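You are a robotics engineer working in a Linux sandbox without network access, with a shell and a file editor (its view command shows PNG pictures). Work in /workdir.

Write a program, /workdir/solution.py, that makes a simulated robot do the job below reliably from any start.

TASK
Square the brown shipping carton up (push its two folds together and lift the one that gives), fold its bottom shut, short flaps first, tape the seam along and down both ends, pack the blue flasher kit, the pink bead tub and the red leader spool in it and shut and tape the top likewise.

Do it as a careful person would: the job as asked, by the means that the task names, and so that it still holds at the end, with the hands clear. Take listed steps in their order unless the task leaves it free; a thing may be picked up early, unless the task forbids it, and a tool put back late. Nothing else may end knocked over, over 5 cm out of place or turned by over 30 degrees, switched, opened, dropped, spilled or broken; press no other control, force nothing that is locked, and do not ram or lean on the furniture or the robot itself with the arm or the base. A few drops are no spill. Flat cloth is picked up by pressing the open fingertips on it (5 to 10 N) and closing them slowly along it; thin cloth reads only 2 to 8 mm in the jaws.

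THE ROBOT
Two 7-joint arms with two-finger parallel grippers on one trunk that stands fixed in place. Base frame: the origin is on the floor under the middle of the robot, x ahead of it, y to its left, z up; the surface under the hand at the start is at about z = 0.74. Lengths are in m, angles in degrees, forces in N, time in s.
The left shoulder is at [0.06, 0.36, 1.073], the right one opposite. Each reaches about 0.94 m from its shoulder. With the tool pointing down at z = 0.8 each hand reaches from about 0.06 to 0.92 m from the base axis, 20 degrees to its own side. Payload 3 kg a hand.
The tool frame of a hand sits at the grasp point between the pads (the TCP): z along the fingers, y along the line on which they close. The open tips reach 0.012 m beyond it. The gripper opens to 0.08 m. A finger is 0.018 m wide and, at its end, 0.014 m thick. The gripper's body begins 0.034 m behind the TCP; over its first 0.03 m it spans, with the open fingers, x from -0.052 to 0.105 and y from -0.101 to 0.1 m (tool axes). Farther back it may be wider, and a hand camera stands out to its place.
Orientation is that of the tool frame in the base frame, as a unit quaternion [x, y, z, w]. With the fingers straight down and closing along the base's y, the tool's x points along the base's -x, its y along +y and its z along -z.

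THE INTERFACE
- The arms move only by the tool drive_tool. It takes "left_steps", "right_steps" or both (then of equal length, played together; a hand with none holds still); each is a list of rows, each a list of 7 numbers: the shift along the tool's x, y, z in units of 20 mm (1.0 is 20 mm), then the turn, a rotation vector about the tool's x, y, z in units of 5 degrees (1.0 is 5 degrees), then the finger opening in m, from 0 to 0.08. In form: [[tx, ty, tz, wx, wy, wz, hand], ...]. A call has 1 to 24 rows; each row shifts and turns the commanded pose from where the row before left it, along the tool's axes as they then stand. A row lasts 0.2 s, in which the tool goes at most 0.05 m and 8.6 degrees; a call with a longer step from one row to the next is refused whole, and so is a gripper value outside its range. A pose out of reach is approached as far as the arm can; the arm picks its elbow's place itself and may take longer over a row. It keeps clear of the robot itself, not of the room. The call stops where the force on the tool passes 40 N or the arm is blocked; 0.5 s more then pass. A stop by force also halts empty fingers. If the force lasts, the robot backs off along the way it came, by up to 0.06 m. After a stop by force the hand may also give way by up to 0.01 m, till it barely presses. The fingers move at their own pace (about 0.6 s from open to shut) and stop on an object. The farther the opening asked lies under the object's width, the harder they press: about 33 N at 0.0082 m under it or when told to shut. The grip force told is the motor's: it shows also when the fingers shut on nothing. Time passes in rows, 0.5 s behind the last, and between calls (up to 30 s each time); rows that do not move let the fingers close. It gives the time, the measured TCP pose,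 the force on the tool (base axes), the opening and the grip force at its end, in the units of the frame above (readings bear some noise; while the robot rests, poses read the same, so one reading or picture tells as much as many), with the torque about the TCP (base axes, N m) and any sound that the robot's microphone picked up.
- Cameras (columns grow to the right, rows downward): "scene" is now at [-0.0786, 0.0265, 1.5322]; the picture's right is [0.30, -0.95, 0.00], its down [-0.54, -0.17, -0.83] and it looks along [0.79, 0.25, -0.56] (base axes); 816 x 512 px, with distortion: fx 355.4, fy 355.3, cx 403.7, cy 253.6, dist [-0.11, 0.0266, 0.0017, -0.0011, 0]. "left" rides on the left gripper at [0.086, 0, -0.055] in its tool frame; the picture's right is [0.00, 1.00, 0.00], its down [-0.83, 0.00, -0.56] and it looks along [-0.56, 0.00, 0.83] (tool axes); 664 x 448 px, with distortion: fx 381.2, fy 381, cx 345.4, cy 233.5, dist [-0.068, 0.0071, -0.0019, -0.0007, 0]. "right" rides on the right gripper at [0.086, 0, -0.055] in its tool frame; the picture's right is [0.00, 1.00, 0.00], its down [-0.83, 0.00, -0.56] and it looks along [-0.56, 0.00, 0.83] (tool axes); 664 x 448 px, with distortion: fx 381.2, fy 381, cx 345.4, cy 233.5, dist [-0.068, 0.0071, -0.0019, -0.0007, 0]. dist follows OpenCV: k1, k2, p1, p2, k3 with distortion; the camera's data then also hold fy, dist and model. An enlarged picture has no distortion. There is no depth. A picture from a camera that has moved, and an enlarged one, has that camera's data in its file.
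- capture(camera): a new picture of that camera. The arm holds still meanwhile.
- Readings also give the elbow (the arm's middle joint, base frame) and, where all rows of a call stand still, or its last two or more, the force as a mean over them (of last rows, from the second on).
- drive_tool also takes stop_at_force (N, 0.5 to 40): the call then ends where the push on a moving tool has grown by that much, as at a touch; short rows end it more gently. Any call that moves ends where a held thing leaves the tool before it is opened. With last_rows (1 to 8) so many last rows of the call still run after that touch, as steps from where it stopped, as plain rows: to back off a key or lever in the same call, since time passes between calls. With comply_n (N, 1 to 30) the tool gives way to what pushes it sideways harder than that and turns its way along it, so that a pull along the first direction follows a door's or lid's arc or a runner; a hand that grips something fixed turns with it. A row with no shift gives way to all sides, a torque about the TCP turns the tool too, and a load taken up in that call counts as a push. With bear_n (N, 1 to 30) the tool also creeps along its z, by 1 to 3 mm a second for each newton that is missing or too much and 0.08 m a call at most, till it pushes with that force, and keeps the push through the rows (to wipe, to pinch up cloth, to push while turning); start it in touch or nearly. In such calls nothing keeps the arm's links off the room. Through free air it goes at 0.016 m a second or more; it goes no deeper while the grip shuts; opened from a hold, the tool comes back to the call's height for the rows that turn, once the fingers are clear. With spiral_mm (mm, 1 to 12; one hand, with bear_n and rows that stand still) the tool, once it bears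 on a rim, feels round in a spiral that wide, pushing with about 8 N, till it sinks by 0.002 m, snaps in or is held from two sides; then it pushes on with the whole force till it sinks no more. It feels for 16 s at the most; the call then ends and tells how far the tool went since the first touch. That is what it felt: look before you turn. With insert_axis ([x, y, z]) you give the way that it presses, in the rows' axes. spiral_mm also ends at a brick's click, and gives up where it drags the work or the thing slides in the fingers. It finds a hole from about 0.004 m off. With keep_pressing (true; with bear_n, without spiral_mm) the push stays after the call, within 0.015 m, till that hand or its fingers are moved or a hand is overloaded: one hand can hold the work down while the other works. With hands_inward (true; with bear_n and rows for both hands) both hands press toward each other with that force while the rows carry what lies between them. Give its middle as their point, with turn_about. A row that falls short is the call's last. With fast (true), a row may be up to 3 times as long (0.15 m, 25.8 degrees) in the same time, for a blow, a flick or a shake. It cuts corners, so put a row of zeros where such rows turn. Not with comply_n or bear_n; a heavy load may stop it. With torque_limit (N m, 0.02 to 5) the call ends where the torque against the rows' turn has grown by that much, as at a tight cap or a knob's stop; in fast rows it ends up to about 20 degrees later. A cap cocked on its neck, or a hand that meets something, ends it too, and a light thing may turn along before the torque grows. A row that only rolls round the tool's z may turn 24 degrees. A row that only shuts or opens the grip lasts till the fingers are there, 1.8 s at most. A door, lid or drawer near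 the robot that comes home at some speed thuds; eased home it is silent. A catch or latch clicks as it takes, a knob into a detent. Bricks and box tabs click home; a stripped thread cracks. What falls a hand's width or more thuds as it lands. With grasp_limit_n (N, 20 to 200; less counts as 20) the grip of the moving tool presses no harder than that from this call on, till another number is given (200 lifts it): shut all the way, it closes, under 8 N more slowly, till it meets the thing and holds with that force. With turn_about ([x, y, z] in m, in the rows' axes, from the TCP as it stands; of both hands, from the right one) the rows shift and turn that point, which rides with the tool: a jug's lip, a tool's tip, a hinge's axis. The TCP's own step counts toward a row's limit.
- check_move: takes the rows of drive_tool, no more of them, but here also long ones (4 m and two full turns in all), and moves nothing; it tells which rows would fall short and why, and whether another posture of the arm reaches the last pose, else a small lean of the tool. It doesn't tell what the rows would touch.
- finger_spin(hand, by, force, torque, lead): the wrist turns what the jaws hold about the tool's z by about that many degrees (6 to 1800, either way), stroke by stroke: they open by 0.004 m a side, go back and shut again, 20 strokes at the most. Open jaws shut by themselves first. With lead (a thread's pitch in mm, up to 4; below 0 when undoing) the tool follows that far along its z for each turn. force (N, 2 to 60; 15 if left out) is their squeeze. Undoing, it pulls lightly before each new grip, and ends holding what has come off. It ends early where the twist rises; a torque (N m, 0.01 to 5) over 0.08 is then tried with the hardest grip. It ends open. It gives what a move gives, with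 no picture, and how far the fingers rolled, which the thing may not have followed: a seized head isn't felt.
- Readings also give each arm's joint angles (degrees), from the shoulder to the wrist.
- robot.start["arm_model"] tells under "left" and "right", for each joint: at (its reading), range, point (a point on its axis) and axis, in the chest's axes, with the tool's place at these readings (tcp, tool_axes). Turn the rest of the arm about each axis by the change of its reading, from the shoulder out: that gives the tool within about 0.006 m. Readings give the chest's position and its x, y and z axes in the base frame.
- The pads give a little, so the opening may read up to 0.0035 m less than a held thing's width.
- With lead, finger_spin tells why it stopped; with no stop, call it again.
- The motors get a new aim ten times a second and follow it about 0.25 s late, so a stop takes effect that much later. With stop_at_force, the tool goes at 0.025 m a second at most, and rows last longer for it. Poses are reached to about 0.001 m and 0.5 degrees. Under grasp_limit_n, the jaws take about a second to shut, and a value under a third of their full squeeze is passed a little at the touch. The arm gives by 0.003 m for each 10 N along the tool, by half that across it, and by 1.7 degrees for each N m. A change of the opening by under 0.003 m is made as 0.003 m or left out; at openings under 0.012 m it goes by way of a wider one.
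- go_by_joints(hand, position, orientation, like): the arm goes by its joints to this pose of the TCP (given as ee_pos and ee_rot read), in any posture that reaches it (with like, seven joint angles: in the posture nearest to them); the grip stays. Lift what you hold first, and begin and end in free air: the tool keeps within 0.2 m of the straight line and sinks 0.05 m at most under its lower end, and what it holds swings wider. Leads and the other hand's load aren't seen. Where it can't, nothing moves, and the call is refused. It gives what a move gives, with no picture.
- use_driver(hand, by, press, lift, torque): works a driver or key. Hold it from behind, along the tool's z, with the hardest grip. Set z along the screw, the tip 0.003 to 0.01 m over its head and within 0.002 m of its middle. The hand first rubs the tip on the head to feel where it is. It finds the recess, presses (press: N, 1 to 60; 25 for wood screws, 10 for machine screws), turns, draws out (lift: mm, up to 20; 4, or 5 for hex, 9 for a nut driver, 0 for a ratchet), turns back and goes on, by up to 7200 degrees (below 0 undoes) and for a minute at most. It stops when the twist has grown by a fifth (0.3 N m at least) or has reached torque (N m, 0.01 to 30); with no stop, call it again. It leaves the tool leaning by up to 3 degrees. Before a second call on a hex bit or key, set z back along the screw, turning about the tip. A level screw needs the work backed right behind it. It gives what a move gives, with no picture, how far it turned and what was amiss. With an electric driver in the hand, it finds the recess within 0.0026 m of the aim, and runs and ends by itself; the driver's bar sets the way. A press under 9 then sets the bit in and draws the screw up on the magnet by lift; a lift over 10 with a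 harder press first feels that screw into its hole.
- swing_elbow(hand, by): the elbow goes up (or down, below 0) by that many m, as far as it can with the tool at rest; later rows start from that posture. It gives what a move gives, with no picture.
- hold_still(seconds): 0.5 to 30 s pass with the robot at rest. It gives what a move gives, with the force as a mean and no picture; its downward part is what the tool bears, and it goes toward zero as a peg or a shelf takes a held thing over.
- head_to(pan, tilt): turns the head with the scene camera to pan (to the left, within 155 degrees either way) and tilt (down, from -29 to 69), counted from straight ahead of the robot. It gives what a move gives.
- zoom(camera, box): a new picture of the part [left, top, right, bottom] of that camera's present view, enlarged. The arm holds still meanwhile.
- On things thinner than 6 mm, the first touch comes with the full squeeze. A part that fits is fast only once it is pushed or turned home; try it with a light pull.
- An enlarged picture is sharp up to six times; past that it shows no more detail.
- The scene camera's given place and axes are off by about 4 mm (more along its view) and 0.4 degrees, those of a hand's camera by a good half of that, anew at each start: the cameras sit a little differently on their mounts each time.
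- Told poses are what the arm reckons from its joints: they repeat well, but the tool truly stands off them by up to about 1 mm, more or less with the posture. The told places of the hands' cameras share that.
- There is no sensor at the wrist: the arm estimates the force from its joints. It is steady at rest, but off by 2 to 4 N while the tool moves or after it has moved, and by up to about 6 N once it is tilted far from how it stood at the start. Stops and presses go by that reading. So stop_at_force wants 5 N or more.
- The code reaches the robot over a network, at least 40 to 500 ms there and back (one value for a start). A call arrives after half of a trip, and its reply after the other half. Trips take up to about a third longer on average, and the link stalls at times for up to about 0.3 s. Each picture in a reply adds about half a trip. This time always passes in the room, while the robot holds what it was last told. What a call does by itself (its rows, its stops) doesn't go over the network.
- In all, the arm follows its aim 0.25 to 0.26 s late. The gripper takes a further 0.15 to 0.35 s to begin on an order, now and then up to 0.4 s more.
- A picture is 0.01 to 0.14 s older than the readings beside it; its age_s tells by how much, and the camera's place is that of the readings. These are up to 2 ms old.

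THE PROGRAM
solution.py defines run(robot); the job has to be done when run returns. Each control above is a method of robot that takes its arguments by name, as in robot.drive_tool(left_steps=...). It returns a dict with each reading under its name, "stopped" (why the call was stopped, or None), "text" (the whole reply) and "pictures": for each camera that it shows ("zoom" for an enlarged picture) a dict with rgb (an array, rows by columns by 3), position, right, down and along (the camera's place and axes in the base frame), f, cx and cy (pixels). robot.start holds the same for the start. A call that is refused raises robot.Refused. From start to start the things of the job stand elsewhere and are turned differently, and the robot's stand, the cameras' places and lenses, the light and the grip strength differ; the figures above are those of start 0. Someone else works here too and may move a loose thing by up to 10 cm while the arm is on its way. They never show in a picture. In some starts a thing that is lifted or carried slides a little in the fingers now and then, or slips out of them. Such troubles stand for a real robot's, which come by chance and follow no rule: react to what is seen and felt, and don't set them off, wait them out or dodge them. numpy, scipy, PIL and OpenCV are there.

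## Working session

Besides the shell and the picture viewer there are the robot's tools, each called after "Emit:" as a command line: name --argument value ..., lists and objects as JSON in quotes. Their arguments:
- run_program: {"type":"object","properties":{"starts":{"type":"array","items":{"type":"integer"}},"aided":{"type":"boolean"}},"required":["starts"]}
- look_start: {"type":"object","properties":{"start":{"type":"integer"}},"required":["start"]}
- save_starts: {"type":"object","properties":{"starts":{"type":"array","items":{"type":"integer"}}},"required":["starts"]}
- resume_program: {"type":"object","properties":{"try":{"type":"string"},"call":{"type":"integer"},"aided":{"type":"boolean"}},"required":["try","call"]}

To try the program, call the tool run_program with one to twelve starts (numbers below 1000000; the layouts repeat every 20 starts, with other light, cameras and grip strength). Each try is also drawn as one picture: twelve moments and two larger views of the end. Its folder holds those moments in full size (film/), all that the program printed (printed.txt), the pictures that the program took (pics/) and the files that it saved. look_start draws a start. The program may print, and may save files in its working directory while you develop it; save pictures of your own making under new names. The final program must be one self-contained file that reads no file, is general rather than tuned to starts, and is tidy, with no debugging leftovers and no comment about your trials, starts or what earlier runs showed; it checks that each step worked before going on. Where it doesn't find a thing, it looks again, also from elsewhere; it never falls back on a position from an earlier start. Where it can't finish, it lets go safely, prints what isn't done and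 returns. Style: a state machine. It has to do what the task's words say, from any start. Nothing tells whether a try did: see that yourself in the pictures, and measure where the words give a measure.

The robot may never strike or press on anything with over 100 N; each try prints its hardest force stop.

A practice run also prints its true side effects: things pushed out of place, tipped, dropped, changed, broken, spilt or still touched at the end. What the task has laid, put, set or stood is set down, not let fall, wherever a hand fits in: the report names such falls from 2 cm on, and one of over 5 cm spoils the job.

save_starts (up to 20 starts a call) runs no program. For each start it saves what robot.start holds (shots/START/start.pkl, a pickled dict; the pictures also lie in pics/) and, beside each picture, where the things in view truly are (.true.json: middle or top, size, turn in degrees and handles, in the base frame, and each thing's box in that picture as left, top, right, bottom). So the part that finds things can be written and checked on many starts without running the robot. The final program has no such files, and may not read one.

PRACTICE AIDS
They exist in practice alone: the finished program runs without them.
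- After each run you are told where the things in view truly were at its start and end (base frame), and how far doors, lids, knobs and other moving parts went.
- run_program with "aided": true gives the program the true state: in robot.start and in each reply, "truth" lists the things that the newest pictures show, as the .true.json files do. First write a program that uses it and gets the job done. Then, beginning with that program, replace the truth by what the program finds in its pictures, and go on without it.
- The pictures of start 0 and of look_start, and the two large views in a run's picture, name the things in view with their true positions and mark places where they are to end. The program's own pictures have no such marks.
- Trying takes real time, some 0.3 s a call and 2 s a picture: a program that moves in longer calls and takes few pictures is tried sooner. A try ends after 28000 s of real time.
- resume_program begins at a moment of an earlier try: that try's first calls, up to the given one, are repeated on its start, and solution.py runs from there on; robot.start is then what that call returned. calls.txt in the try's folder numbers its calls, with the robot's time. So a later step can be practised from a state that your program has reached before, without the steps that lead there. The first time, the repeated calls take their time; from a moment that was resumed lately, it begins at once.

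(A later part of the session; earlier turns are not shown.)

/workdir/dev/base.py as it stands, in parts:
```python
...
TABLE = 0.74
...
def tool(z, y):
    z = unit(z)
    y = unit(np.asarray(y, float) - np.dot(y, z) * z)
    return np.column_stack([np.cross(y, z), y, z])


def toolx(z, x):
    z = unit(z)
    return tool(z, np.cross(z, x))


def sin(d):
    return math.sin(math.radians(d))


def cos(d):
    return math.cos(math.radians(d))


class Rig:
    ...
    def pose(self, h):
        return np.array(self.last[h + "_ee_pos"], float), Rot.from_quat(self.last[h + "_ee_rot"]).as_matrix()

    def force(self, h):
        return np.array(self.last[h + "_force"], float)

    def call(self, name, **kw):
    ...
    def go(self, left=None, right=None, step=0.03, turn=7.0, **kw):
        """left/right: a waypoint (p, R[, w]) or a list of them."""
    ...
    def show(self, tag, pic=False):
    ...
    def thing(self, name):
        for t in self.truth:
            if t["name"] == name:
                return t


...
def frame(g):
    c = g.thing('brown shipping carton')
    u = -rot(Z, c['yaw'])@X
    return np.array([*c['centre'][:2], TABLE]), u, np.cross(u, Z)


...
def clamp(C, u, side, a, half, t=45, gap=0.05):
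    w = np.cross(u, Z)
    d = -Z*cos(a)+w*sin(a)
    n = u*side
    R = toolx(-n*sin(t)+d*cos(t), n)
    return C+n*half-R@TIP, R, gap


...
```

Emit:
resume_program --try "015_start0" --call 32 --aided true

```text
start 0: the program ran to its end; ended at 96 s after 22 calls; force stops 0; side effects: none; picture: runs/018_start0/film.png
truly, at the start (base frame, m): brown shipping carton middle [0.587, -0.047, 0.742], turned -85.0 degrees; blue flasher kit middle [0.748, 0.19, 0.755], turned 27.0 degrees; brown shipping carton inside top [0.543, -0.051, 0.818], turned -85.0 degrees; pink bead tub middle [0.622, 0.13, 0.757], turned -90.0 degrees; red leader spool middle [0.499, 0.186, 0.756], turned -101.0 degrees; brown shipping carton back wall middle [0.6, -0.196, 0.751], turned to 178.0 degrees (shut 90.0, open 0.0); brown shipping carton back bottom flap middle [0.512, -0.204, 0.751], turned to 0.0 degrees (shut 90.0, open 0.0); brown shipping carton back top flap middle [0.689, -0.189, 0.751], turned to 0.0 degrees (shut 90.0, open 0.0); brown shipping carton front bottom flap middle [0.499, -0.055, 0.742], turned to 0.0 degrees (shut 90.0, open 0.0); brown shipping carton left wall middle [0.584, -0.012, 0.748], turned to 2.0 degrees (shut 90.0, open 0.0); brown shipping carton left bottom flap middle [0.5, -0.019, 0.748], turned to 0.0 degrees (shut 90.0, open 0.0); brown shipping carton front top flap middle [0.676, -0.039, 0.742], turned to 0.0 degrees (shut 90.0, open 0.0); brown shipping carton left top flap middle [0.669, -0.005, 0.748], turned to 0.0 degrees (shut 90.0, open 0.0); red tape gun middle [0.625, -0.404, 0.769], turned 8.0 degrees; carton leaflet middle [0.955, -0.16, 0.873], turned -99.0 degrees
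truly, at the end (base frame, m): brown shipping carton middle [0.534, -0.055, 0.742], turned -94.0 degrees; blue flasher kit middle [0.748, 0.19, 0.755], turned 27.0 degrees; brown shipping carton inside top [0.49, -0.052, 0.818], turned -94.0 degrees; pink bead tub middle [0.622, 0.13, 0.757], turned -90.0 degrees; red leader spool middle [0.499, 0.186, 0.756], turned -101.0 degrees; brown shipping carton back bottom flap middle [0.44, -0.127, 0.872], turned to 1.6 degrees (shut 90.0, open 0.0); brown shipping carton right bottom flap middle [0.438, -0.199, 0.806], turned to -0.0 degrees (shut 90.0, open 0.0); brown shipping carton back wall middle [0.528, -0.134, 0.873], turned to 121.9 degrees (shut 90.0, open 0.0); brown shipping carton left top flap middle [0.625, 0.01, 0.808], turned to 0.2 degrees (shut 90.0, open 0.0); brown shipping carton left wall middle [0.54, 0.017, 0.808], turned to 58.1 degrees (shut 90.0, open 0.0); brown shipping carton left bottom flap middle [0.455, 0.023, 0.808], turned to 0.0 degrees (shut 90.0, open 0.0); brown shipping carton right wall middle [0.523, -0.206, 0.806], turned to 58.1 degrees (shut 90.0, open 0.0); brown shipping carton back top flap middle [0.617, -0.141, 0.872], turned to 1.4 degrees (shut 90.0, open 0.0); brown shipping carton right top flap middle [0.607, -0.212, 0.806], turned to -0.0 degrees (shut 90.0, open 0.0); brown shipping carton front bottom flap middle [0.446, -0.048, 0.743], turned to 1.3 degrees (shut 90.0, open 0.0); red tape gun middle [0.625, -0.4, 0.769], turned 6.0 degrees
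truly, parts that move: brown shipping carton back wall turns from 90 (shut) to 0 (open) degrees: 178 at the start, 45 to 178 on the way, 121.9 at the end; brown shipping carton back bottom flap turns from 90 (shut) to 0 (open) degrees: 0 at the start, 0 to 3 on the way, 1.6 at the end; brown shipping carton back top flap turns from 90 (shut) to 0 (open) degrees: 0 at the start, 0 to 1.4 on the way, 1.4 at the end; brown shipping carton front bottom flap turns from 90 (shut) to 0 (open) degrees: 0 at the start, 0 to 1.7 on the way, 1.3 at the end; brown shipping carton left wall turns from 90 (shut) to 0 (open) degrees: 2 at the start, 2 to 135 on the way, 58.1 at the end; brown shipping carton left bottom flap turns from 90 (shut) to 0 (open) degrees: 0 at the start, 0 to 0 on the way, 0 at the end; brown shipping carton front top flap turns from 90 (shut) to 0 (open) degrees: 0 at the start, 0 to 1 on the way, 1 at the end; brown shipping carton left top flap turns from 90 (shut) to 0 (open) degrees: 0 at the start, 0 to 0.2 on the way, 0.2 at the end
0 btf=0 bw=97 fbf=0 lbf=0 ltf=0 lw=83 rbf=-0 rtf=-0 rw=83
[12] 0.111: FL [0.3 8.1 0.6] FR [ 0.6 -7.7  1.8] | C[0.596, -0.164, 0.743] y-83 t1 bbf=0 btf=0 bw=98 fbf=0 lbf=0 ltf=0 lw=82 rbf=-0 rtf=-0 rw=82
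  off: right [ 0.0008 -0.0044  0.0004] 0.9 [-0.2, 27.7, -3.8, 123.1, 70.9, 51.4, -162.3]
[13] 0.11: FL [ 0.3 10.1  1.5] FR [ 0.5 -7.8  1.7] | C[0.596, -0.164, 0.743] y-83 t1 bbf=0 btf=0 bw=98 fbf=0 lbf=0 ltf=0 lw=82 rbf=-0 rtf=-0 rw=82
[15] lifted: FL [ 2.3  3.6 -0.4] FR [-0.5 -1.6 -0.4] | C[0.574, -0.146, 0.779] y-78 t13 bbf=0 btf=0 bw=109 ftf=0 lbf=0 ltf=0 lw=71 rbf=-0 rtf=-0 rw=71
  off: left [ 0.0026 -0.0046  0.0006] 21.4 [10.9, 78.8, 35.3, 28.2, 14.5, 125.4, -60.7]
  off: right [ 0.0264 -0.023  -0.0001] 14.7 [3.1, 5.3, -3.7, 149.3, 78.1, 74.5, -84.2]
[17] turned: FL [ 1.4 -2.  -0.9] FR [ 1.1 -1.4  2.2] | C[0.532, -0.07, 0.743] y-94 t2 bbf=2 btf=1 bw=113 fbf=2 lbf=0 ltf=0 lw=67 rbf=-0 rtf=-0 rw=67
     [0.532, -0.07, 0.743] -94.0 2 None None
    back wall [0.525, -0.128, 0.885] None None [-1.0, 0.06, -0.03] [0.518, -0.238, 0.883]
    left wall [0.536, 0.012, 0.815] None None [-1.0, 0.06, -0.03] [0.532, -0.018, 0.883]
    right wall [0.521, -0.211, 0.814] None None [-1.0, 0.06, -0.03] [0.525, -0.18, 0.745]
  off: left [ 0.0016 -0.0048  0.0532] 21.4 [8.0, 79.4, 43.3, 31.3, 7.6, 123.5, -59.4]
  off: right [ 0.0278 -0.0246  0.0475] 14.7 [3.0, 7.1, -3.8, 148.6, 78.2, 74.5, -85.4]
[18] down: FL [ 2.2 -1.2 -1.9] FR [ 2.  -0.8  3. ] | C[0.535, -0.055, 0.743] y-94 t1 bbf=3 btf=1 bw=120 fbf=1 lbf=0 ltf=0 lw=60 rbf=-0 rtf=-0 rw=60
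  off: left [-0.0121 -0.0135  0.0536] 21.5 [9.3, 81.9, 43.9, 25.4, 6.6, 126.6, -59.3]
  off: right [ 0.037  -0.0183  0.0472] 14.6 [2.0, 6.2, -4.7, 150.0, 76.7, 75.2, -86.1]
[20] rel: FL [ 2.  -2.8 -1.8] FR [ 0.8 -0.1 -0.1] | C[0.534, -0.055, 0.742] y-94 t0 bbf=2 btf=1 bw=122 fbf=1 lbf=0 ltf=0 lw=58 rbf=-0 rtf=-0 rw=58
     [0.534, -0.055, 0.742] -94.0 0 None None
    left wall [0.54, 0.017, 0.808] None None [-1.0, 0.08, 0.0] [0.537, -0.024, 0.871]
    back wall [0.528, -0.134, 0.873] None None [-1.0, 0.08, 0.0] [0.52, -0.244, 0.871]
    right wall [0.523, -0.206, 0.806] None None [-1.0, 0.08, 0.0] [0.526, -0.165, 0.743]
  off: left [-0.0613  0.0207  0.046 ] 21.4 [-37.1, 41.2, 67.3, 94.5, 6.1, 82.5, -92.5]
  off: right [ 0.0164 -0.003   0.0428] 14.8 [1.0, -53.3, 5.6, 172.3, 61.2, 53.9, -74.9]
[22] away: FL [ 1.8 -0.7  0.5] FR [-1.6  1.6 -1. ] | C[0.534, -0.055, 0.742] y-94 t0 bbf=2 btf=1 bw=122 fbf=1 lbf=0 ltf=0 lw=58 rbf=-0 rtf=-0 rw=58
```

```bash
cd /workdir; head -12 runs/018_start0/printed.txt | cut -c1-170; ls runs/018_start0/pics | tail -12 | grep png
```

```text
[2] left gone: FL [ 1.7  0.5 -1.3] FR [-1.1  0.9  1.5] | C[0.598, -0.165, 0.742] y-85 t0 bbf=0 btf=0 bw=58 fbf=0 lbf=0 ltf=0 lw=122 rbf=-0 rtf=-0 rw=122
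[3] 135: FL [ 1.4  0.6 -1.4] FR [-1.7  0.2  5.4] | C[0.599, -0.167, 0.742] y-85 t0 bbf=0 btf=0 bw=45 fbf=0 lbf=0 ltf=0 lw=135 rbf=-0 rtf=-0 rw=135
[4] 88: FL [ 1.1  1.  -1.4] FR [ 0.5 -0.3 -0.9] | C[0.598, -0.161, 0.742] y-85 t0 bbf=0 btf=0 bw=93 fbf=0 lbf=0 ltf=0 lw=87 rbf=-0 rtf=-0 rw=87
[7] free: FL [ 0.5  0.8 -1.5] FR [ 1.2 -0.3 -2.7] | C[0.598, -0.161, 0.742] y-85 t0 bbf=0 btf=0 bw=97 fbf=0 lbf=0 ltf=0 lw=83 rbf=-0 rtf=-0 rw=83
[10] 0.116: FL [1.1 2.9 0. ] FR [-0.3 -1.7  3.2] | C[0.598, -0.161, 0.742] y-85 t0 bbf=0 btf=0 bw=98 fbf=0 lbf=0 ltf=0 lw=82 rbf=-0 rtf=-0 rw=82
[11] 0.113: FL [0.5 5.5 0.4] FR [-0.8 -4.2  2.7] | C[0.595, -0.163, 0.742] y-84 t0 bbf=0 btf=0 bw=97 fbf=0 lbf=0 ltf=0 lw=83 rbf=-0 rtf=-0 rw=83
[12] 0.111: FL [0.3 8.1 0.6] FR [ 0.6 -7.7  1.8] | C[0.596, -0.164, 0.743] y-83 t1 bbf=0 btf=0 bw=98 fbf=0 lbf=0 ltf=0 lw=82 rbf=-0 rtf=-0 rw=82
  off: right [ 0.0008 -0.0044  0.0004] 0.9 [-0.2, 27.7, -3.8, 123.1, 70.9, 51.4, -162.3]
[13] 0.11: FL [ 0.3 10.1  1.5] FR [ 0.5 -7.8  1.7] | C[0.596, -0.164, 0.743] y-83 t1 bbf=0 btf=0 bw=98 fbf=0 lbf=0 ltf=0 lw=82 rbf=-0 rtf=-0 rw=82
[15] lifted: FL [ 2.3  3.6 -0.4] FR [-0.5 -1.6 -0.4] | C[0.574, -0.146, 0.779] y-78 t13 bbf=0 btf=0 bw=109 ftf=0 lbf=0 ltf=0 lw=71 rbf=-0 rtf=-0 rw=71
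  off: left [ 0.0026 -0.0046  0.0006] 21.4 [10.9, 78.8, 35.3, 28.2, 14.5, 125.4, -60.7]
  off: right [ 0.0264 -0.023  -0.0001] 14.7 [3.1, 5.3, -3.7, 149.3, 78.1, 74.5, -84.2]
048_scene.png
054_scene.png
064_scene.png
066_scene.png
069_scene.png
071_scene.png
```

View /workdir/runs/018_start0/film.png

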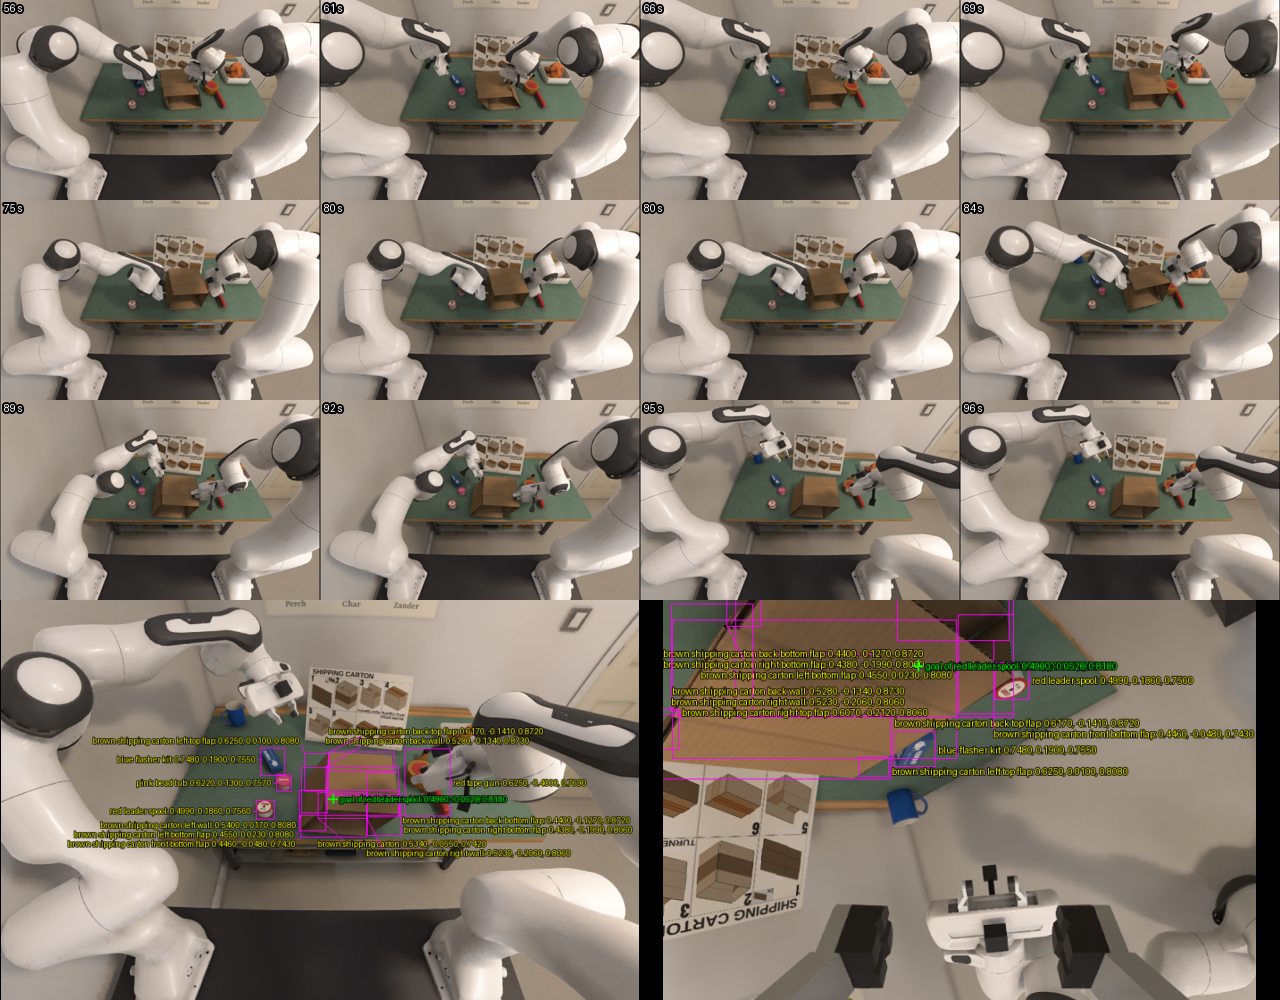

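```bash
cd /workdir; python - <<'EOF'
import cv2,glob
fs=sorted(glob.glob('runs/018_start0/film/*'));print(fs)
ims=[cv2.imread(f) for f in (fs[5],fs[7])]
print(ims[0].shape)
import numpy as np
cv2.imwrite('pics/m.jpg',np.hstack([cv2.resize(i[110:350,300:640],None,fx=2.3,fy=2.3,interpolation=cv2.INTER_CUBIC) for i in ims]))
EOF
```

```text
['runs/018_start0/film/00_56s.png', 'runs/018_start0/film/01_61s.png', 'runs/018_start0/film/02_66s.png', 'runs/018_start0/film/03_69s.png', 'runs/018_start0/film/04_75s.png', 'runs/018_start0/film/05_80s.png', 'runs/018_start0/film/06_80s.png', 'runs/018_start0/film/07_84s.png', 'runs/018_start0/film/08_89s.png', 'runs/018_start0/film/09_92s.png', 'runs/018_start0/film/10_95s.png', 'runs/018_start0/film/11_96s.png']
(400, 640, 3)
```

View /workdir/pics/m.jpg

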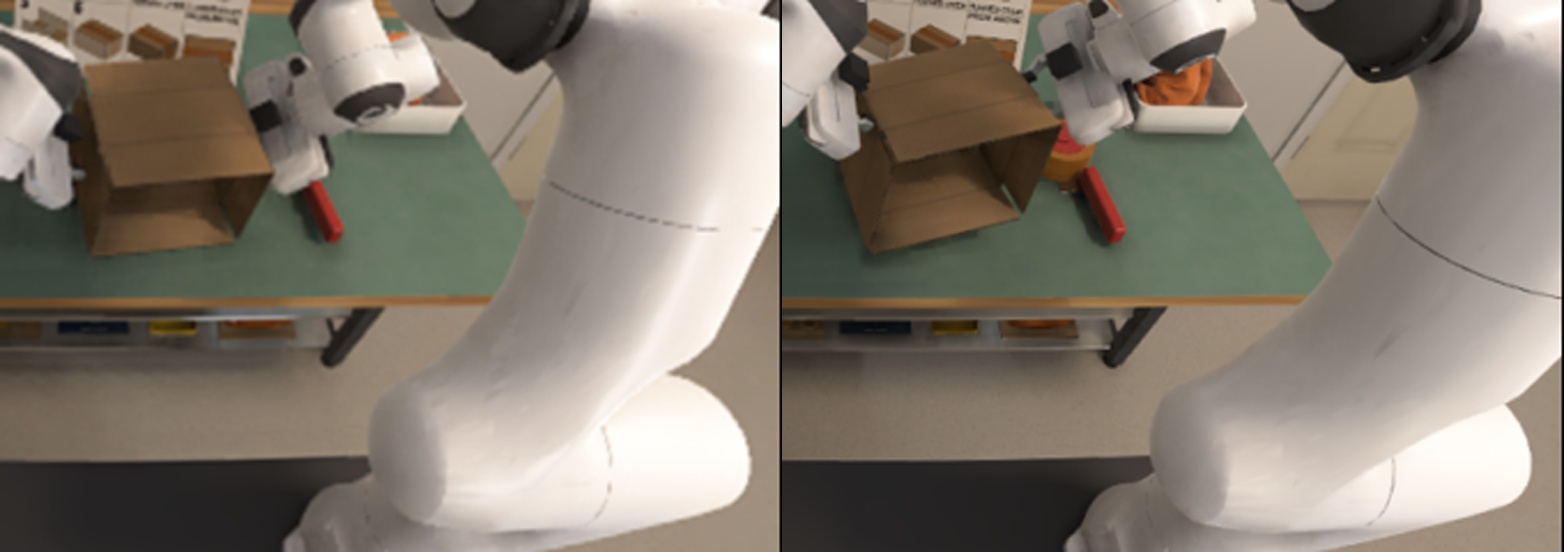

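```bash
cd /workdir; cat > dev/e2.py <<'EOF'
def run(robot):
    g = Rig(robot)
    g.show('free',True)
    O,u,w=frame(g)
    th=g.thing('brown shipping carton left wall')['now']
    h=0.1
    C=O+h*Z-u*h*cos(th)/sin(th)
    both=lambda C,u,a,half: dict(left=clamp(C,u,1,a,half,50),right=clamp(C,u,-1,a,half,50))
    g.go(**both(C+0.1*Z,u,0,0.135))
    g.go(**both(C,u,0,0.13)); g.show('pre')
    for half in (0.116,0.113,0.110):
        g.go(**both(C,u,0,half),step=0.003); g.show(half)
    g.call('hold_still',seconds=3); g.show('held')
    for z in (0.01,0.02,0.04,0.06):
        g.go(**both(C+z*Z,u,0,half),step=0.005); g.show(z)
    g.call('hold_still',seconds=3); g.show('held')
    g.call('zoom',camera='scene',box=[330,130,630,330])
EOF
cat dev/base.py dev/e2.py > solution.py
```

```text
(no output)
```

Emit:
resume_program --try "018_start0" --call 39 --aided true

```text
start 0: the program ran to its end; ended at 95 s after 13 calls; force stops 0; side effects: none; picture: runs/019_start0/film.png
truly, at the start (base frame, m): brown shipping carton middle [0.587, -0.047, 0.742], turned -85.0 degrees; blue flasher kit middle [0.748, 0.19, 0.755], turned 27.0 degrees; brown shipping carton inside top [0.543, -0.051, 0.818], turned -85.0 degrees; pink bead tub middle [0.622, 0.13, 0.757], turned -90.0 degrees; red leader spool middle [0.499, 0.186, 0.756], turned -101.0 degrees; brown shipping carton back wall middle [0.6, -0.196, 0.751], turned to 178.0 degrees (shut 90.0, open 0.0); brown shipping carton back bottom flap middle [0.512, -0.204, 0.751], turned to 0.0 degrees (shut 90.0, open 0.0); brown shipping carton back top flap middle [0.689, -0.189, 0.751], turned to 0.0 degrees (shut 90.0, open 0.0); brown shipping carton front bottom flap middle [0.499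, -0.055, 0.742], turned to 0.0 degrees (shut 90.0, open 0.0); brown shipping carton left wall middle [0.584, -0.012, 0.748], turned to 2.0 degrees (shut 90.0, open 0.0); brown shipping carton left bottom flap middle [0.5, -0.019, 0.748], turned to 0.0 degrees (shut 90.0, open 0.0); brown shipping carton front top flap middle [0.676, -0.039, 0.742], turned to 0.0 degrees (shut 90.0, open 0.0); brown shipping carton left top flap middle [0.669, -0.005, 0.748], turned to 0.0 degrees (shut 90.0, open 0.0); red tape gun middle [0.625, -0.404, 0.769], turned 8.0 degrees; carton leaflet middle [0.955, -0.16, 0.873], turned -99.0 degrees
truly, at the end (base frame, m): brown shipping carton middle [0.595, -0.136, 0.742], turned -85.0 degrees; blue flasher kit middle [0.748, 0.19, 0.755], turned 27.0 degrees; pink bead tub middle [0.622, 0.13, 0.757], turned -90.0 degrees; red leader spool middle [0.499, 0.186, 0.756], turned -101.0 degrees; brown shipping carton left wall middle [0.588, -0.046, 0.816], turned to 73.2 degrees (shut 90.0, open 0.0); brown shipping carton right wall middle [0.606, -0.269, 0.815], turned to 73.2 degrees (shut 90.0, open 0.0); brown shipping carton back wall middle [0.599, -0.179, 0.889], turned to 106.8 degrees (shut 90.0, open 0.0); brown shipping carton left bottom flap middle [0.503, -0.053, 0.816], turned to 0.0 degrees (shut 90.0, open 0.0); brown shipping carton left top flap middle [0.672, -0.039, 0.816], turned to 0.0 degrees (shut 90.0, open 0.0); brown shipping carton right top flap middle [0.691, -0.262, 0.815], turned to -0.0 degrees (shut 90.0, open 0.0); brown shipping carton right bottom flap middle [0.521, -0.276, 0.815], turned to -0.0 degrees (shut 90.0, open 0.0); brown shipping carton back top flap middle [0.687, -0.172, 0.889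], turned to 0.0 degrees (shut 90.0, open 0.0); brown shipping carton back bottom flap middle [0.51, -0.186, 0.889], turned to 0.0 degrees (shut 90.0, open 0.0); red tape gun middle [0.625, -0.405, 0.769], turned 7.0 degrees; brown shipping carton front bottom flap middle [0.507, -0.143, 0.742], turned to 0.1 degrees (shut 90.0, open 0.0); brown shipping carton front top flap middle [0.684, -0.129, 0.742], turned to 0.2 degrees (shut 90.0, open 0.0)
truly, parts that move: brown shipping carton back wall turns from 90 (shut) to 0 (open) degrees: 178 at the start, 45 to 178 on the way, 106.8 at the end; brown shipping carton back bottom flap turns from 90 (shut) to 0 (open) degrees: 0 at the start, 0 to 0 on the way, 0 at the end; brown shipping carton back top flap turns from 90 (shut) to 0 (open) degrees: 0 at the start, 0 to 0 on the way, 0 at the end; brown shipping carton front bottom flap turns from 90 (shut) to 0 (open) degrees: 0 at the start, 0 to 0.1 on the way, 0.1 at the end; brown shipping carton left wall turns from 90 (shut) to 0 (open) degrees: 2 at the start, 2 to 135 on the way, 73.2 at the end; brown shipping carton left bottom flap turns from 90 (shut) to 0 (open) degrees: 0 at the start, 0 to 0 on the way, 0 at the end; brown shipping carton front top flap turns from 90 (shut) to 0 (open) degrees: 0 at the start, 0 to 0.2 on the way, 0.2 at the end; brown shipping carton left top flap turns from 90 (shut) to 0 (open) degrees: 0 at the start, 0 to 0 on the way, 0 at the end
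[1] free: FL [ 0.2  0.5 -0.6] FR [ 0.6  0.7 -2.1] | C[0.598, -0.161, 0.742] y-85 t0 bbf=0 btf=0 bw=97 fbf=0 lbf=0 ltf=0 lw=83 rbf=-0 rtf=-0 rw=83
[3] pre: FL [1.6 1.9 2.2] FR [ 1.3 -0.4 -0.1] | C[0.598, -0.161, 0.742] y-85 t0 bbf=0 btf=0 bw=97 fbf=0 lbf=0 ltf=0 lw=83 rbf=-0 rtf=-0 rw=83
[4] 0.116: FL [1.1 1.8 0.1] FR [-1.4 -1.5 -1.8] | C[0.598, -0.161, 0.742] y-85 t0 bbf=0 btf=0 bw=97 fbf=0 lbf=0 ltf=0 lw=83 rbf=-0 rtf=-0 rw=83
[5] 0.113: FL [1.3 2.9 0.7] FR [-0.2 -2.2 -1.5] | C[0.598, -0.161, 0.742] y-85 t0 bbf=0 btf=0 bw=98 fbf=0 lbf=0 ltf=0 lw=82 rbf=-0 rtf=-0 rw=82
[6] 0.11: FL [1.6 3.7 0.7] FR [ 0.4 -3.7 -0.8] | C[0.597, -0.16, 0.754] y-85 t7 bbf=0 btf=0 bw=106 fbf=0 lbf=0 ltf=0 lw=74 rbf=-0 rtf=-0 rw=74
[7] held: FL [1.6 3.6 0.7] FR [ 0.5 -3.7 -0.7] | C[0.597, -0.16, 0.754] y-85 t7 bbf=0 btf=0 bw=106 fbf=0 lbf=0 ltf=0 lw=74 rbf=-0 rtf=-0 rw=74
[8] 0.01: FL [0.5 3.2 1.1] FR [ 0.1 -2.9 -1.3] | C[0.597, -0.155, 0.755] y-85 t7 bbf=0 btf=0 bw=108 fbf=0 lbf=0 ltf=0 lw=72 rbf=-0 rtf=-0 rw=72
[9] 0.02: FL [0.9 2.8 1. ] FR [-0.8 -1.9  0.6] | C[0.597, -0.152, 0.756] y-85 t7 bbf=0 btf=0 bw=109 fbf=0 lbf=0 ltf=0 lw=71 rbf=-0 rtf=-0 rw=71
[10] 0.04: FL [0.4 3.  1.4] FR [ 0.5 -3.1 -1.4] | C[0.596, -0.142, 0.753] y-85 t6 bbf=0 btf=0 bw=110 fbf=0 lbf=0 ltf=0 lw=70 rbf=-0 rtf=-0 rw=70
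[11] 0.06: FL [0.8 3.  0.3] FR [-0.1 -0.4 -1.4] | C[0.595, -0.136, 0.742] y-85 t0 bbf=0 btf=0 bw=107 fbf=0 lbf=0 ltf=0 lw=73 rbf=-0 rtf=-0 rw=73
[12] held: FL [0.9 3.3 0.4] FR [ 0.3  0.1 -1.1] | C[0.595, -0.136, 0.742] y-85 t0 bbf=0 btf=0 bw=107 fbf=0 lbf=0 ltf=0 lw=73 rbf=-0 rtf=-0 rw=73
```

```bash
cd /workdir; cat > dev/e2.py <<'EOF'
def run(robot):
    g = Rig(robot)
    P=np.array([0.5,0.33,TABLE])
    def test(tag,R,pt,gap,d):
        p=P-R@pt
        g.go(left=[(p+0.1*Z,R,gap),(p+0.006*Z,R)])
        g.call('hold_still',seconds=0.5); f0=g.force('left')
        g.go(left=(p-0.005*Z,R),step=0.002); g.call('hold_still',seconds=0.5); f1=g.force('left')-f0
        z=(g.pose('left')[0]+g.pose('left')[1]@pt)[2]-TABLE
        out=[]
        for k in (0.008,0.016):
            g.go(left=(p-0.005*Z+k*d,R),step=0.002); out.append(np.round(g.force('left')-f0,1))
        print(tag,'z %.4f'%z,np.round(f1,1),*out)
        g.go(left=(p+0.05*Z+k*d,R))
    import builtins
    test('flat',tool(-Z,Y),np.array([0,0,0.012]),0.04,Y)
    test('flat shut',tool(-Z,Y),np.array([0,0,0.012]),0.0,Y)
    test('xtilt20',toolx(-Z*cos(20)+Y*sin(20),-Y),np.array([0.009,0,0.012]),0.04,X)
    test('xtilt-20',toolx(-Z*cos(20)-Y*sin(20),-Y),np.array([-0.009,0,0.012]),0.04,X)
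    test('xtilt-42',toolx(-Z*cos(42)-Y*sin(42),-Y),np.array([-0.009,0,0.012]),0.04,X)
    test('ytilt15',tool(-Z*cos(15)-Y*sin(15),Y),np.array([0,0.014,0.012]),0.0,X)
EOF
cat dev/base.py dev/e2.py > solution.py
```

```text
(no output)
```

Emit:
resume_program --try "010_start0" --call 2

```text
start 0: the program ran to its end; ended at 86 s after 42 calls; force stops 7, the hardest at 83 N; side effects: none; picture: runs/020_start0/film.png
truly, at the start (base frame, m): brown shipping carton middle [0.587, -0.047, 0.742], turned -85.0 degrees; blue flasher kit middle [0.748, 0.19, 0.755], turned 27.0 degrees; brown shipping carton inside top [0.543, -0.051, 0.818], turned -85.0 degrees; pink bead tub middle [0.622, 0.13, 0.757], turned -90.0 degrees; red leader spool middle [0.499, 0.186, 0.756], turned -101.0 degrees; brown shipping carton back wall middle [0.6, -0.196, 0.751], turned to 178.0 degrees (shut 90.0, open 0.0); brown shipping carton back bottom flap middle [0.512, -0.204, 0.751], turned to 0.0 degrees (shut 90.0, open 0.0); brown shipping carton back top flap middle [0.689, -0.189, 0.751], turned to 0.0 degrees (shut 90.0, open 0.0); brown shipping carton front bottom flap middle [0.499, -0.055, 0.742], turned to 0.0 degrees (shut 90.0, open 0.0); brown shipping carton left wall middle [0.584, -0.012, 0.748], turned to 2.0 degrees (shut 90.0, open 0.0); brown shipping carton left bottom flap middle [0.5, -0.019, 0.748], turned to 0.0 degrees (shut 90.0, open 0.0); brown shipping carton front top flap middle [0.676, -0.039, 0.742], turned to 0.0 degrees (shut 90.0, open 0.0); brown shipping carton left top flap middle [0.669, -0.005, 0.748], turned to 0.0 degrees (shut 90.0, open 0.0); red tape gun middle [0.625, -0.404, 0.769], turned 8.0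 degrees; carton leaflet middle [0.955, -0.16, 0.873], turned -99.0 degrees
truly, at the end (base frame, m): brown shipping carton middle [0.587, -0.047, 0.742], turned -85.0 degrees; blue flasher kit middle [0.748, 0.19, 0.755], turned 27.0 degrees; brown shipping carton inside top [0.543, -0.051, 0.818], turned -85.0 degrees; pink bead tub middle [0.622, 0.13, 0.757], turned -90.0 degrees; red leader spool middle [0.499, 0.186, 0.756], turned -101.0 degrees; brown shipping carton left wall middle [0.584, -0.012, 0.748], turned to 2.0 degrees (shut 90.0, open 0.0); brown shipping carton left bottom flap middle [0.5, -0.019, 0.748], turned to 0.0 degrees (shut 90.0, open 0.0); brown shipping carton left top flap middle [0.669, -0.005, 0.748], turned to 0.0 degrees (shut 90.0, open 0.0); brown shipping carton front bottom flap middle [0.499, -0.055, 0.742], turned to 0.0 degrees (shut 90.0, open 0.0); brown shipping carton back bottom flap middle [0.512, -0.204, 0.751], turned to 0.0 degrees (shut 90.0, open 0.0); red tape gun middle [0.625, -0.404, 0.769], turned 8.0 degrees; brown shipping carton front top flap middle [0.676, -0.039, 0.742], turned to 0.0 degrees (shut 90.0, open 0.0); brown shipping carton back wall middle [0.6, -0.196, 0.751], turned to 178.0 degrees (shut 90.0, open 0.0)
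truly, parts that move: brown shipping carton back wall turns from 90 (shut) to 0 (open) degrees: 178 at the start, 178 to 178 on the way, 178 at the end; brown shipping carton back bottom flap turns from 90 (shut) to 0 (open) degrees: 0 at the start, 0 to 0 on the way, 0 at the end; brown shipping carton back top flap turns from 90 (shut) to 0 (open) degrees: 0 at the start, 0 to 0 on the way, 0 at the end; brown shipping carton front bottom flap turns from 90 (shut) to 0 (open) degrees: 0 at the start, 0 to 0 on the way, 0 at the end; brown shipping carton left wall turns from 90 (shut) to 0 (open) degrees: 2 at the start, 2 to 2 on the way, 2 at the end; brown shipping carton left bottom flap turns from 90 (shut) to 0 (open) degrees: 0 at the start, 0 to 0 on the way, 0 at the end; brown shipping carton front top flap turns from 90 (shut) to 0 (open) degrees: 0 at the start, 0 to 0 on the way, 0 at the end; brown shipping carton left top flap turns from 90 (shut) to 0 (open) degrees: 0 at the start, 0 to 0 on the way, 0 at the end
force on the tool passed its limit at 40 N (the readings are from after the stop); the commanded pose is now the measured one
  stopped: stopped in row 4 (left hand): the force on the tool passed its limit at 40 N (the readings are from after the stop); the commanded pose is now the measured one
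  off: left [ 0.0002 -0.0002  0.0053] 0.0 [1.3, 25.0, 0.3, 145.6, -0.9, 9.4, 2.5]
flat z 0.0004 [-0.2 -0.3 -1.9] [-0.1 -0.4 -1.7] [-4.8  0.8 14.1]
  off: left [0.0004 0.0001 0.0055] 0.1 [3.0, 25.1, 0.6, 145.4, -1.5, 9.5, 5.0]
  off: left [ 0.0005 -0.0052  0.0055] 0.2 [2.3, 25.1, 0.8, 145.4, -1.5, 9.5, 4.4]
  off: left [ 0.0008 -0.0054  0.0054] 0.2 [1.3, 25.1, 0.8, 145.5, -1.6, 9.4, 3.5]
flat shut z 0.0005 [-3.3  0.7 13.1] [ -2.1 -10.7  12.1] [ -1.  -10.7  11.9]
  off: left [ 0.0001 -0.0003  0.0052] 0.4 [54.1, 34.4, -39.3, 143.4, 8.8, 15.5, 100.4]
  stopped: stopped in row 5 (left hand): the force on the tool passed its limit at 63 N (the readings are from after the stop); the commanded pose is now the measured one
  off: left [-0.0044 -0.0007  0.0052] 0.3 [52.8, 35.3, -38.7, 141.2, 9.0, 16.7, 99.8]
xtilt20 z 0.0003 [-4.5  1.1 15.9] [ 0.1 -0.6  1.4] [-17.   -2.2  22.4]
  off: left [0.0001 0.0001 0.0052] 0.1 [20.6, 26.6, -15.8, 139.0, 66.3, 29.5, 33.9]
  stopped: stopped in row 5 (left hand): the force on the tool passed its limit at 40 N (the readings are from after the stop); the commanded pose is now the measured one
  stopped: stopped in row 7 (left hand): the force on the tool passed its limit at 40 N (the readings are from after the stop); the commanded pose is now the measured one
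xtilt-20 z 0.0003 [-2.9 -1.7 17.4] [-0.8 -0.6 -1.4] [-0.8 -0.3  0.1]
  off: left [ 0.0002 -0.      0.0054] 0.1 [9.6, 30.3, -16.2, 134.4, 73.2, 53.1, 19.7]
  off: left [-0.0025 -0.      0.0052] 0.2 [9.4, 30.8, -16.2, 133.5, 72.8, 53.4, 20.2]
  off: left [-0.0002  0.0005  0.0051] 0.1 [9.4, 31.6, -16.1, 131.8, 72.3, 53.6, 21.3]
xtilt-42 z 0.0004 [-4.6  0.  17.4] [-14.1  -0.8  20.2] [-7.1  1.9 17.5]
  off: left [-0.0002 -0.0004  0.0051] 0.4 [15.7, 25.4, -8.0, 140.7, 57.7, 21.3, -47.0]
  stopped: stopped in row 5 (left hand): the force on the tool passed its limit at 69 N (the readings are from after the stop); the commanded pose is now the measured one
  stopped: stopped in row 6 (left hand): the force on the tool passed its limit at 83 N (the readings are from after the stop); the commanded pose is now the measured one
ytilt15 z 0.0002 [-3.9 -1.2 13.9] [ 0.8 -3.8  0.4] [-1.2 -0.5 -0.1]
```

```bash
cd /workdir; cat > dev/e2.py <<'EOF'
def run(robot):
    g = Rig(robot)
    g.show('s',True)
    def test(tag,R,pt,gap,d):
        c0=np.array(g.thing('brown shipping carton')['centre'])
        P=np.array([c0[0],c0[1]-0.08,TABLE+0.012])
        p=P-R@pt
        g.go(left=[(p+0.1*Z,R,gap),(p+0.006*Z,R)])
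        g.call('hold_still',seconds=0.5); f0=g.force('left')
        g.go(left=(p-0.007*Z,R),step=0.002); g.call('hold_still',seconds=0.5); f1=g.force('left')-f0
        z=(g.pose('left')[0]+g.pose('left')[1]@pt)[2]-TABLE
        out=[]
        for k in (0.008,0.016):
            g.go(left=(p-0.007*Z+k*d,R),step=0.002); out.append(np.round(g.force('left')-f0,1))
        g.go(left=(p+0.05*Z+k*d,R))
        print('##',tag,'z %.4f'%z,np.round(f1,1),*out,np.array(g.thing('brown shipping carton')['centre'])-c0)
    test('flat',tool(-Z,Y),np.array([0,0,0.012]),0.04,Y)
    test('flat shut',tool(-Z,Y),np.array([0,0,0.012]),0.0,-Y)
    test('xtilt-20',toolx(-Z*cos(20)-Y*sin(20),-Y),np.array([-0.009,0,0.012]),0.04,X)
    test('xtilt-42',toolx(-Z*cos(42)-Y*sin(42),-Y),np.array([-0.009,0,0.012]),0.04,-X)
    test('xtilt+25',toolx(-Z*cos(25)-Y*sin(25),Y),np.array([0.009,0,0.012]),0.04,X)
    test('ytilt15',tool(-Z*cos(15)-Y*sin(15),Y),np.array([0,0.014,0.012]),0.0,-X)
EOF
cat dev/base.py dev/e2.py > solution.py
```

```text
(no output)
```

Emit:
resume_program --try "010_start0" --call 2 --aided true

```text
start 0: the program ran to its end; ended at 86 s after 44 calls; force stops 0; side effects: none; picture: runs/021_start0/film.png
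truly, at the start (base frame, m): brown shipping carton middle [0.587, -0.047, 0.742], turned -85.0 degrees; blue flasher kit middle [0.748, 0.19, 0.755], turned 27.0 degrees; brown shipping carton inside top [0.543, -0.051, 0.818], turned -85.0 degrees; pink bead tub middle [0.622, 0.13, 0.757], turned -90.0 degrees; red leader spool middle [0.499, 0.186, 0.756], turned -101.0 degrees; brown shipping carton back wall middle [0.6, -0.196, 0.751], turned to 178.0 degrees (shut 90.0, open 0.0); brown shipping carton back bottom flap middle [0.512, -0.204, 0.751], turned to 0.0 degrees (shut 90.0, open 0.0); brown shipping carton back top flap middle [0.689, -0.189, 0.751], turned to 0.0 degrees (shut 90.0, open 0.0); brown shipping carton front bottom flap middle [0.499, -0.055, 0.742], turned to 0.0 degrees (shut 90.0, open 0.0); brown shipping carton left wall middle [0.584, -0.012, 0.748], turned to 2.0 degrees (shut 90.0, open 0.0); brown shipping carton left bottom flap middle [0.5, -0.019, 0.748], turned to 0.0 degrees (shut 90.0, open 0.0); brown shipping carton front top flap middle [0.676, -0.039, 0.742], turned to 0.0 degrees (shut 90.0, open 0.0); brown shipping carton left top flap middle [0.669, -0.005, 0.748], turned to 0.0 degrees (shut 90.0, open 0.0); red tape gun middle [0.625, -0.404, 0.769], turned 8.0 degrees; carton leaflet middle [0.955, -0.16, 0.873], turned -99.0 degrees
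truly, at the end (base frame, m): brown shipping carton middle [0.593, -0.051, 0.742], turned -85.0 degrees; blue flasher kit middle [0.748, 0.19, 0.755], turned 27.0 degrees; brown shipping carton inside top [0.549, -0.055, 0.818], turned -85.0 degrees; pink bead tub middle [0.622, 0.13, 0.757], turned -90.0 degrees; red leader spool middle [0.499, 0.186, 0.756], turned -101.0 degrees; brown shipping carton left wall middle [0.591, -0.016, 0.748], turned to 2.0 degrees (shut 90.0, open 0.0); brown shipping carton front bottom flap middle [0.505, -0.058, 0.742], turned to 0.0 degrees (shut 90.0, open 0.0); brown shipping carton left bottom flap middle [0.506, -0.023, 0.748], turned to 0.0 degrees (shut 90.0, open 0.0); brown shipping carton left top flap middle [0.675, -0.009, 0.748], turned to 0.0 degrees (shut 90.0, open 0.0); brown shipping carton front top flap middle [0.682, -0.044, 0.742], turned to 0.0 degrees (shut 90.0, open 0.0); brown shipping carton back wall middle [0.606, -0.2, 0.751], turned to 178.0 degrees (shut 90.0, open 0.0); brown shipping carton back bottom flap middle [0.518, -0.208, 0.751], turned to 0.0 degrees (shut 90.0, open 0.0); brown shipping carton back top flap middle [0.695, -0.193, 0.751], turned to 0.0 degrees (shut 90.0, open 0.0); red tape gun middle [0.625, -0.404, 0.769], turned 8.0 degrees; carton leaflet middle [0.955, -0.16, 0.873], turned -99.0 degrees
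truly, parts that move: brown shipping carton back wall turns from 90 (shut) to 0 (open) degrees: 178 at the start, 178 to 178 on the way, 178 at the end; brown shipping carton back bottom flap turns from 90 (shut) to 0 (open) degrees: 0 at the start, 0 to 0 on the way, 0 at the end; brown shipping carton back top flap turns from 90 (shut) to 0 (open) degrees: 0 at the start, 0 to 0 on the way, 0 at the end; brown shipping carton front bottom flap turns from 90 (shut) to 0 (open) degrees: 0 at the start, 0 to 0 on the way, 0 at the end; brown shipping carton left wall turns from 90 (shut) to 0 (open) degrees: 2 at the start, 2 to 2 on the way, 2 at the end; brown shipping carton left bottom flap turns from 90 (shut) to 0 (open) degrees: 0 at the start, 0 to 0 on the way, 0 at the end; brown shipping carton front top flap turns from 90 (shut) to 0 (open) degrees: 0 at the start, 0 to 0 on the way, 0 at the end; brown shipping carton left top flap turns from 90 (shut) to 0 (open) degrees: 0 at the start, 0 to 0 on the way, 0 at the end
.2] | C[0.587, -0.047, 0.742] y-85 t0 bbf=0 bw=178
  off: left [-0.0013 -0.0005  0.008 ] 0.3 [32.5, 54.9, 12.9, 82.1, -15.3, 44.5, 51.1]
  off: left [-0.0011 -0.0045  0.008 ] 0.4 [32.1, 54.4, 12.9, 83.2, -15.3, 43.8, 50.8]
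  off: left [-0.0012 -0.005   0.0079] 0.4 [31.5, 53.6, 12.9, 84.8, -15.3, 43.1, 50.4]
## flat z 0.0130 [-3.4  5.  16.8] [-1.2 -4.7 14.5] [-0.8 -4.5 13.6] [0.001 0.011 0.   ]
  off: left [-0.0016 -0.0005  0.008 ] 0.2 [32.1, 53.7, 12.2, 84.3, -14.5, 43.5, 50.1]
  off: left [0.0009 0.0019 0.0081] 0.3 [32.7, 54.6, 12.1, 82.4, -14.5, 44.4, 50.3]
  off: left [0.0012 0.0014 0.008 ] 0.4 [33.4, 55.7, 12.0, 80.4, -14.5, 45.3, 50.7]
## flat shut z 0.0130 [-4.5  5.4 19.4] [-1.8  8.2 18.8] [ 0.6  7.  18.7] [ 0.003 -0.015  0.   ]
  off: left [-0.0012 -0.0003  0.0077] 0.1 [39.4, 51.5, 3.3, 90.8, 28.2, 27.1, 107.1]
  off: left [-0.0029 -0.0019  0.0077] 0.2 [39.2, 52.4, 3.1, 89.0, 28.0, 28.0, 107.2]
  off: left [-0.003  -0.0023  0.0077] 0.4 [38.9, 53.4, 2.9, 87.1, 27.7, 29.0, 107.2]
## xtilt-20 z 0.0127 [-3.8  4.  15.1] [-7.7  1.2 19.1] [-7.3  0.3 17.7] [ 0.015 -0.001  0.   ]
  off: left [-0.0021 -0.0002  0.0076] 0.2 [18.9, 55.9, 25.6, 92.1, 51.0, 19.0, 73.0]
  off: left [0.003  0.0001 0.0078] 0.3 [18.5, 55.6, 26.3, 92.9, 51.7, 18.0, 72.2]
  off: left [0.0026 0.0003 0.0077] 0.3 [18.0, 55.0, 27.2, 94.6, 52.5, 16.9, 71.2]
## xtilt-42 z 0.0126 [-4.5  3.1 19. ] [ 6.6  0.3 16.3] [ 6.5  0.7 15.1] [-0.013  0.001  0.   ]
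  off: left [-0.0044  0.0018  0.058 ] 126.4 [63.3, 45.6, -25.0, 97.9, 90.0, 34.6, 119.0]
  off: left [ 0.     -0.0055  0.064 ] 126.3 [61.6, 47.1, -23.1, 95.7, 89.9, 34.0, 119.1]
  off: left [-0.0119 -0.0094  0.0669] 126.6 [62.0, 46.7, -22.7, 96.0, 90.4, 33.4, 118.6]
  off: left [-0.0253 -0.0141  0.0705] 126.6 [62.5, 46.1, -22.5, 96.4, 90.2, 32.8, 119.1]
  off: left [-0.0509  0.0266  0.0411] 126.6 [63.2, 36.3, -22.8, 108.1, 91.1, 31.9, 114.2]
## xtilt+25 z 0.0786 [-0.1 -0.7  0.7] [ 0.6 -1.  -0.4] [-0.9 -0.8 -0.7] [0. 0. 0.]
  off: left [-0.036   0.0385  0.0864] 152.0 [56.0, 34.2, -14.7, 109.0, 89.4, 28.6, 119.1]
  off: left [-0.0365  0.0278  0.0911] 152.0 [56.1, 36.1, -14.1, 107.1, 89.9, 28.1, 119.3]
  off: left [-0.0225  0.0259  0.0958] 151.9 [55.7, 36.2, -14.0, 106.3, 90.0, 28.2, 119.1]
  off: left [-0.0087  0.0239  0.0994] 151.7 [55.4, 36.5, -14.0, 105.4, 90.1, 28.3, 118.8]
  off: left [-0.0085  0.0696  0.0757] 151.7 [53.7, 28.6, -15.6, 113.0, 87.0, 30.2, 118.1]
## ytilt15 z 0.1095 [-0.7 -0.8 -0.4] [ 0.2 -1.  -1.4] [-0.1  0.   0.2] [0. 0. 0.]
```

```bash
cd /workdir; cat > dev/e2.py <<'EOF'
def run(robot):
    g = Rig(robot)
    g.show('free',True)
    O,u,w=frame(g)
    th=g.thing('brown shipping carton left wall')['now']
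    h=0.11
    C=O+h*Z-u*h*cos(th)/sin(th)
    A=-30
    both=lambda C,u,a,half: dict(left=clamp(C,u,1,a,half,55),right=clamp(C,u,-1,a,half,55))
    g.go(**both(C+0.1*Z,u,A,0.135))
    g.go(**both(C,u,A,0.13)); g.show('pre')
    for half in (0.116,0.114,0.112,0.110):
        g.go(**both(C,u,A,half),step=0.002); g.show(half)
    for z in (0.005,0.01,0.02,0.04):
        g.go(**both(C+z*Z,u,A,half),step=0.005); g.show(z)
    g.call('hold_still',seconds=3); g.show('held')
    g.call('zoom',camera='scene',box=[330,130,630,330])
    g.call('head_to',pan=150,tilt=0)
EOF
cat dev/base.py dev/e2.py > solution.py
```

```text
(no output)
```

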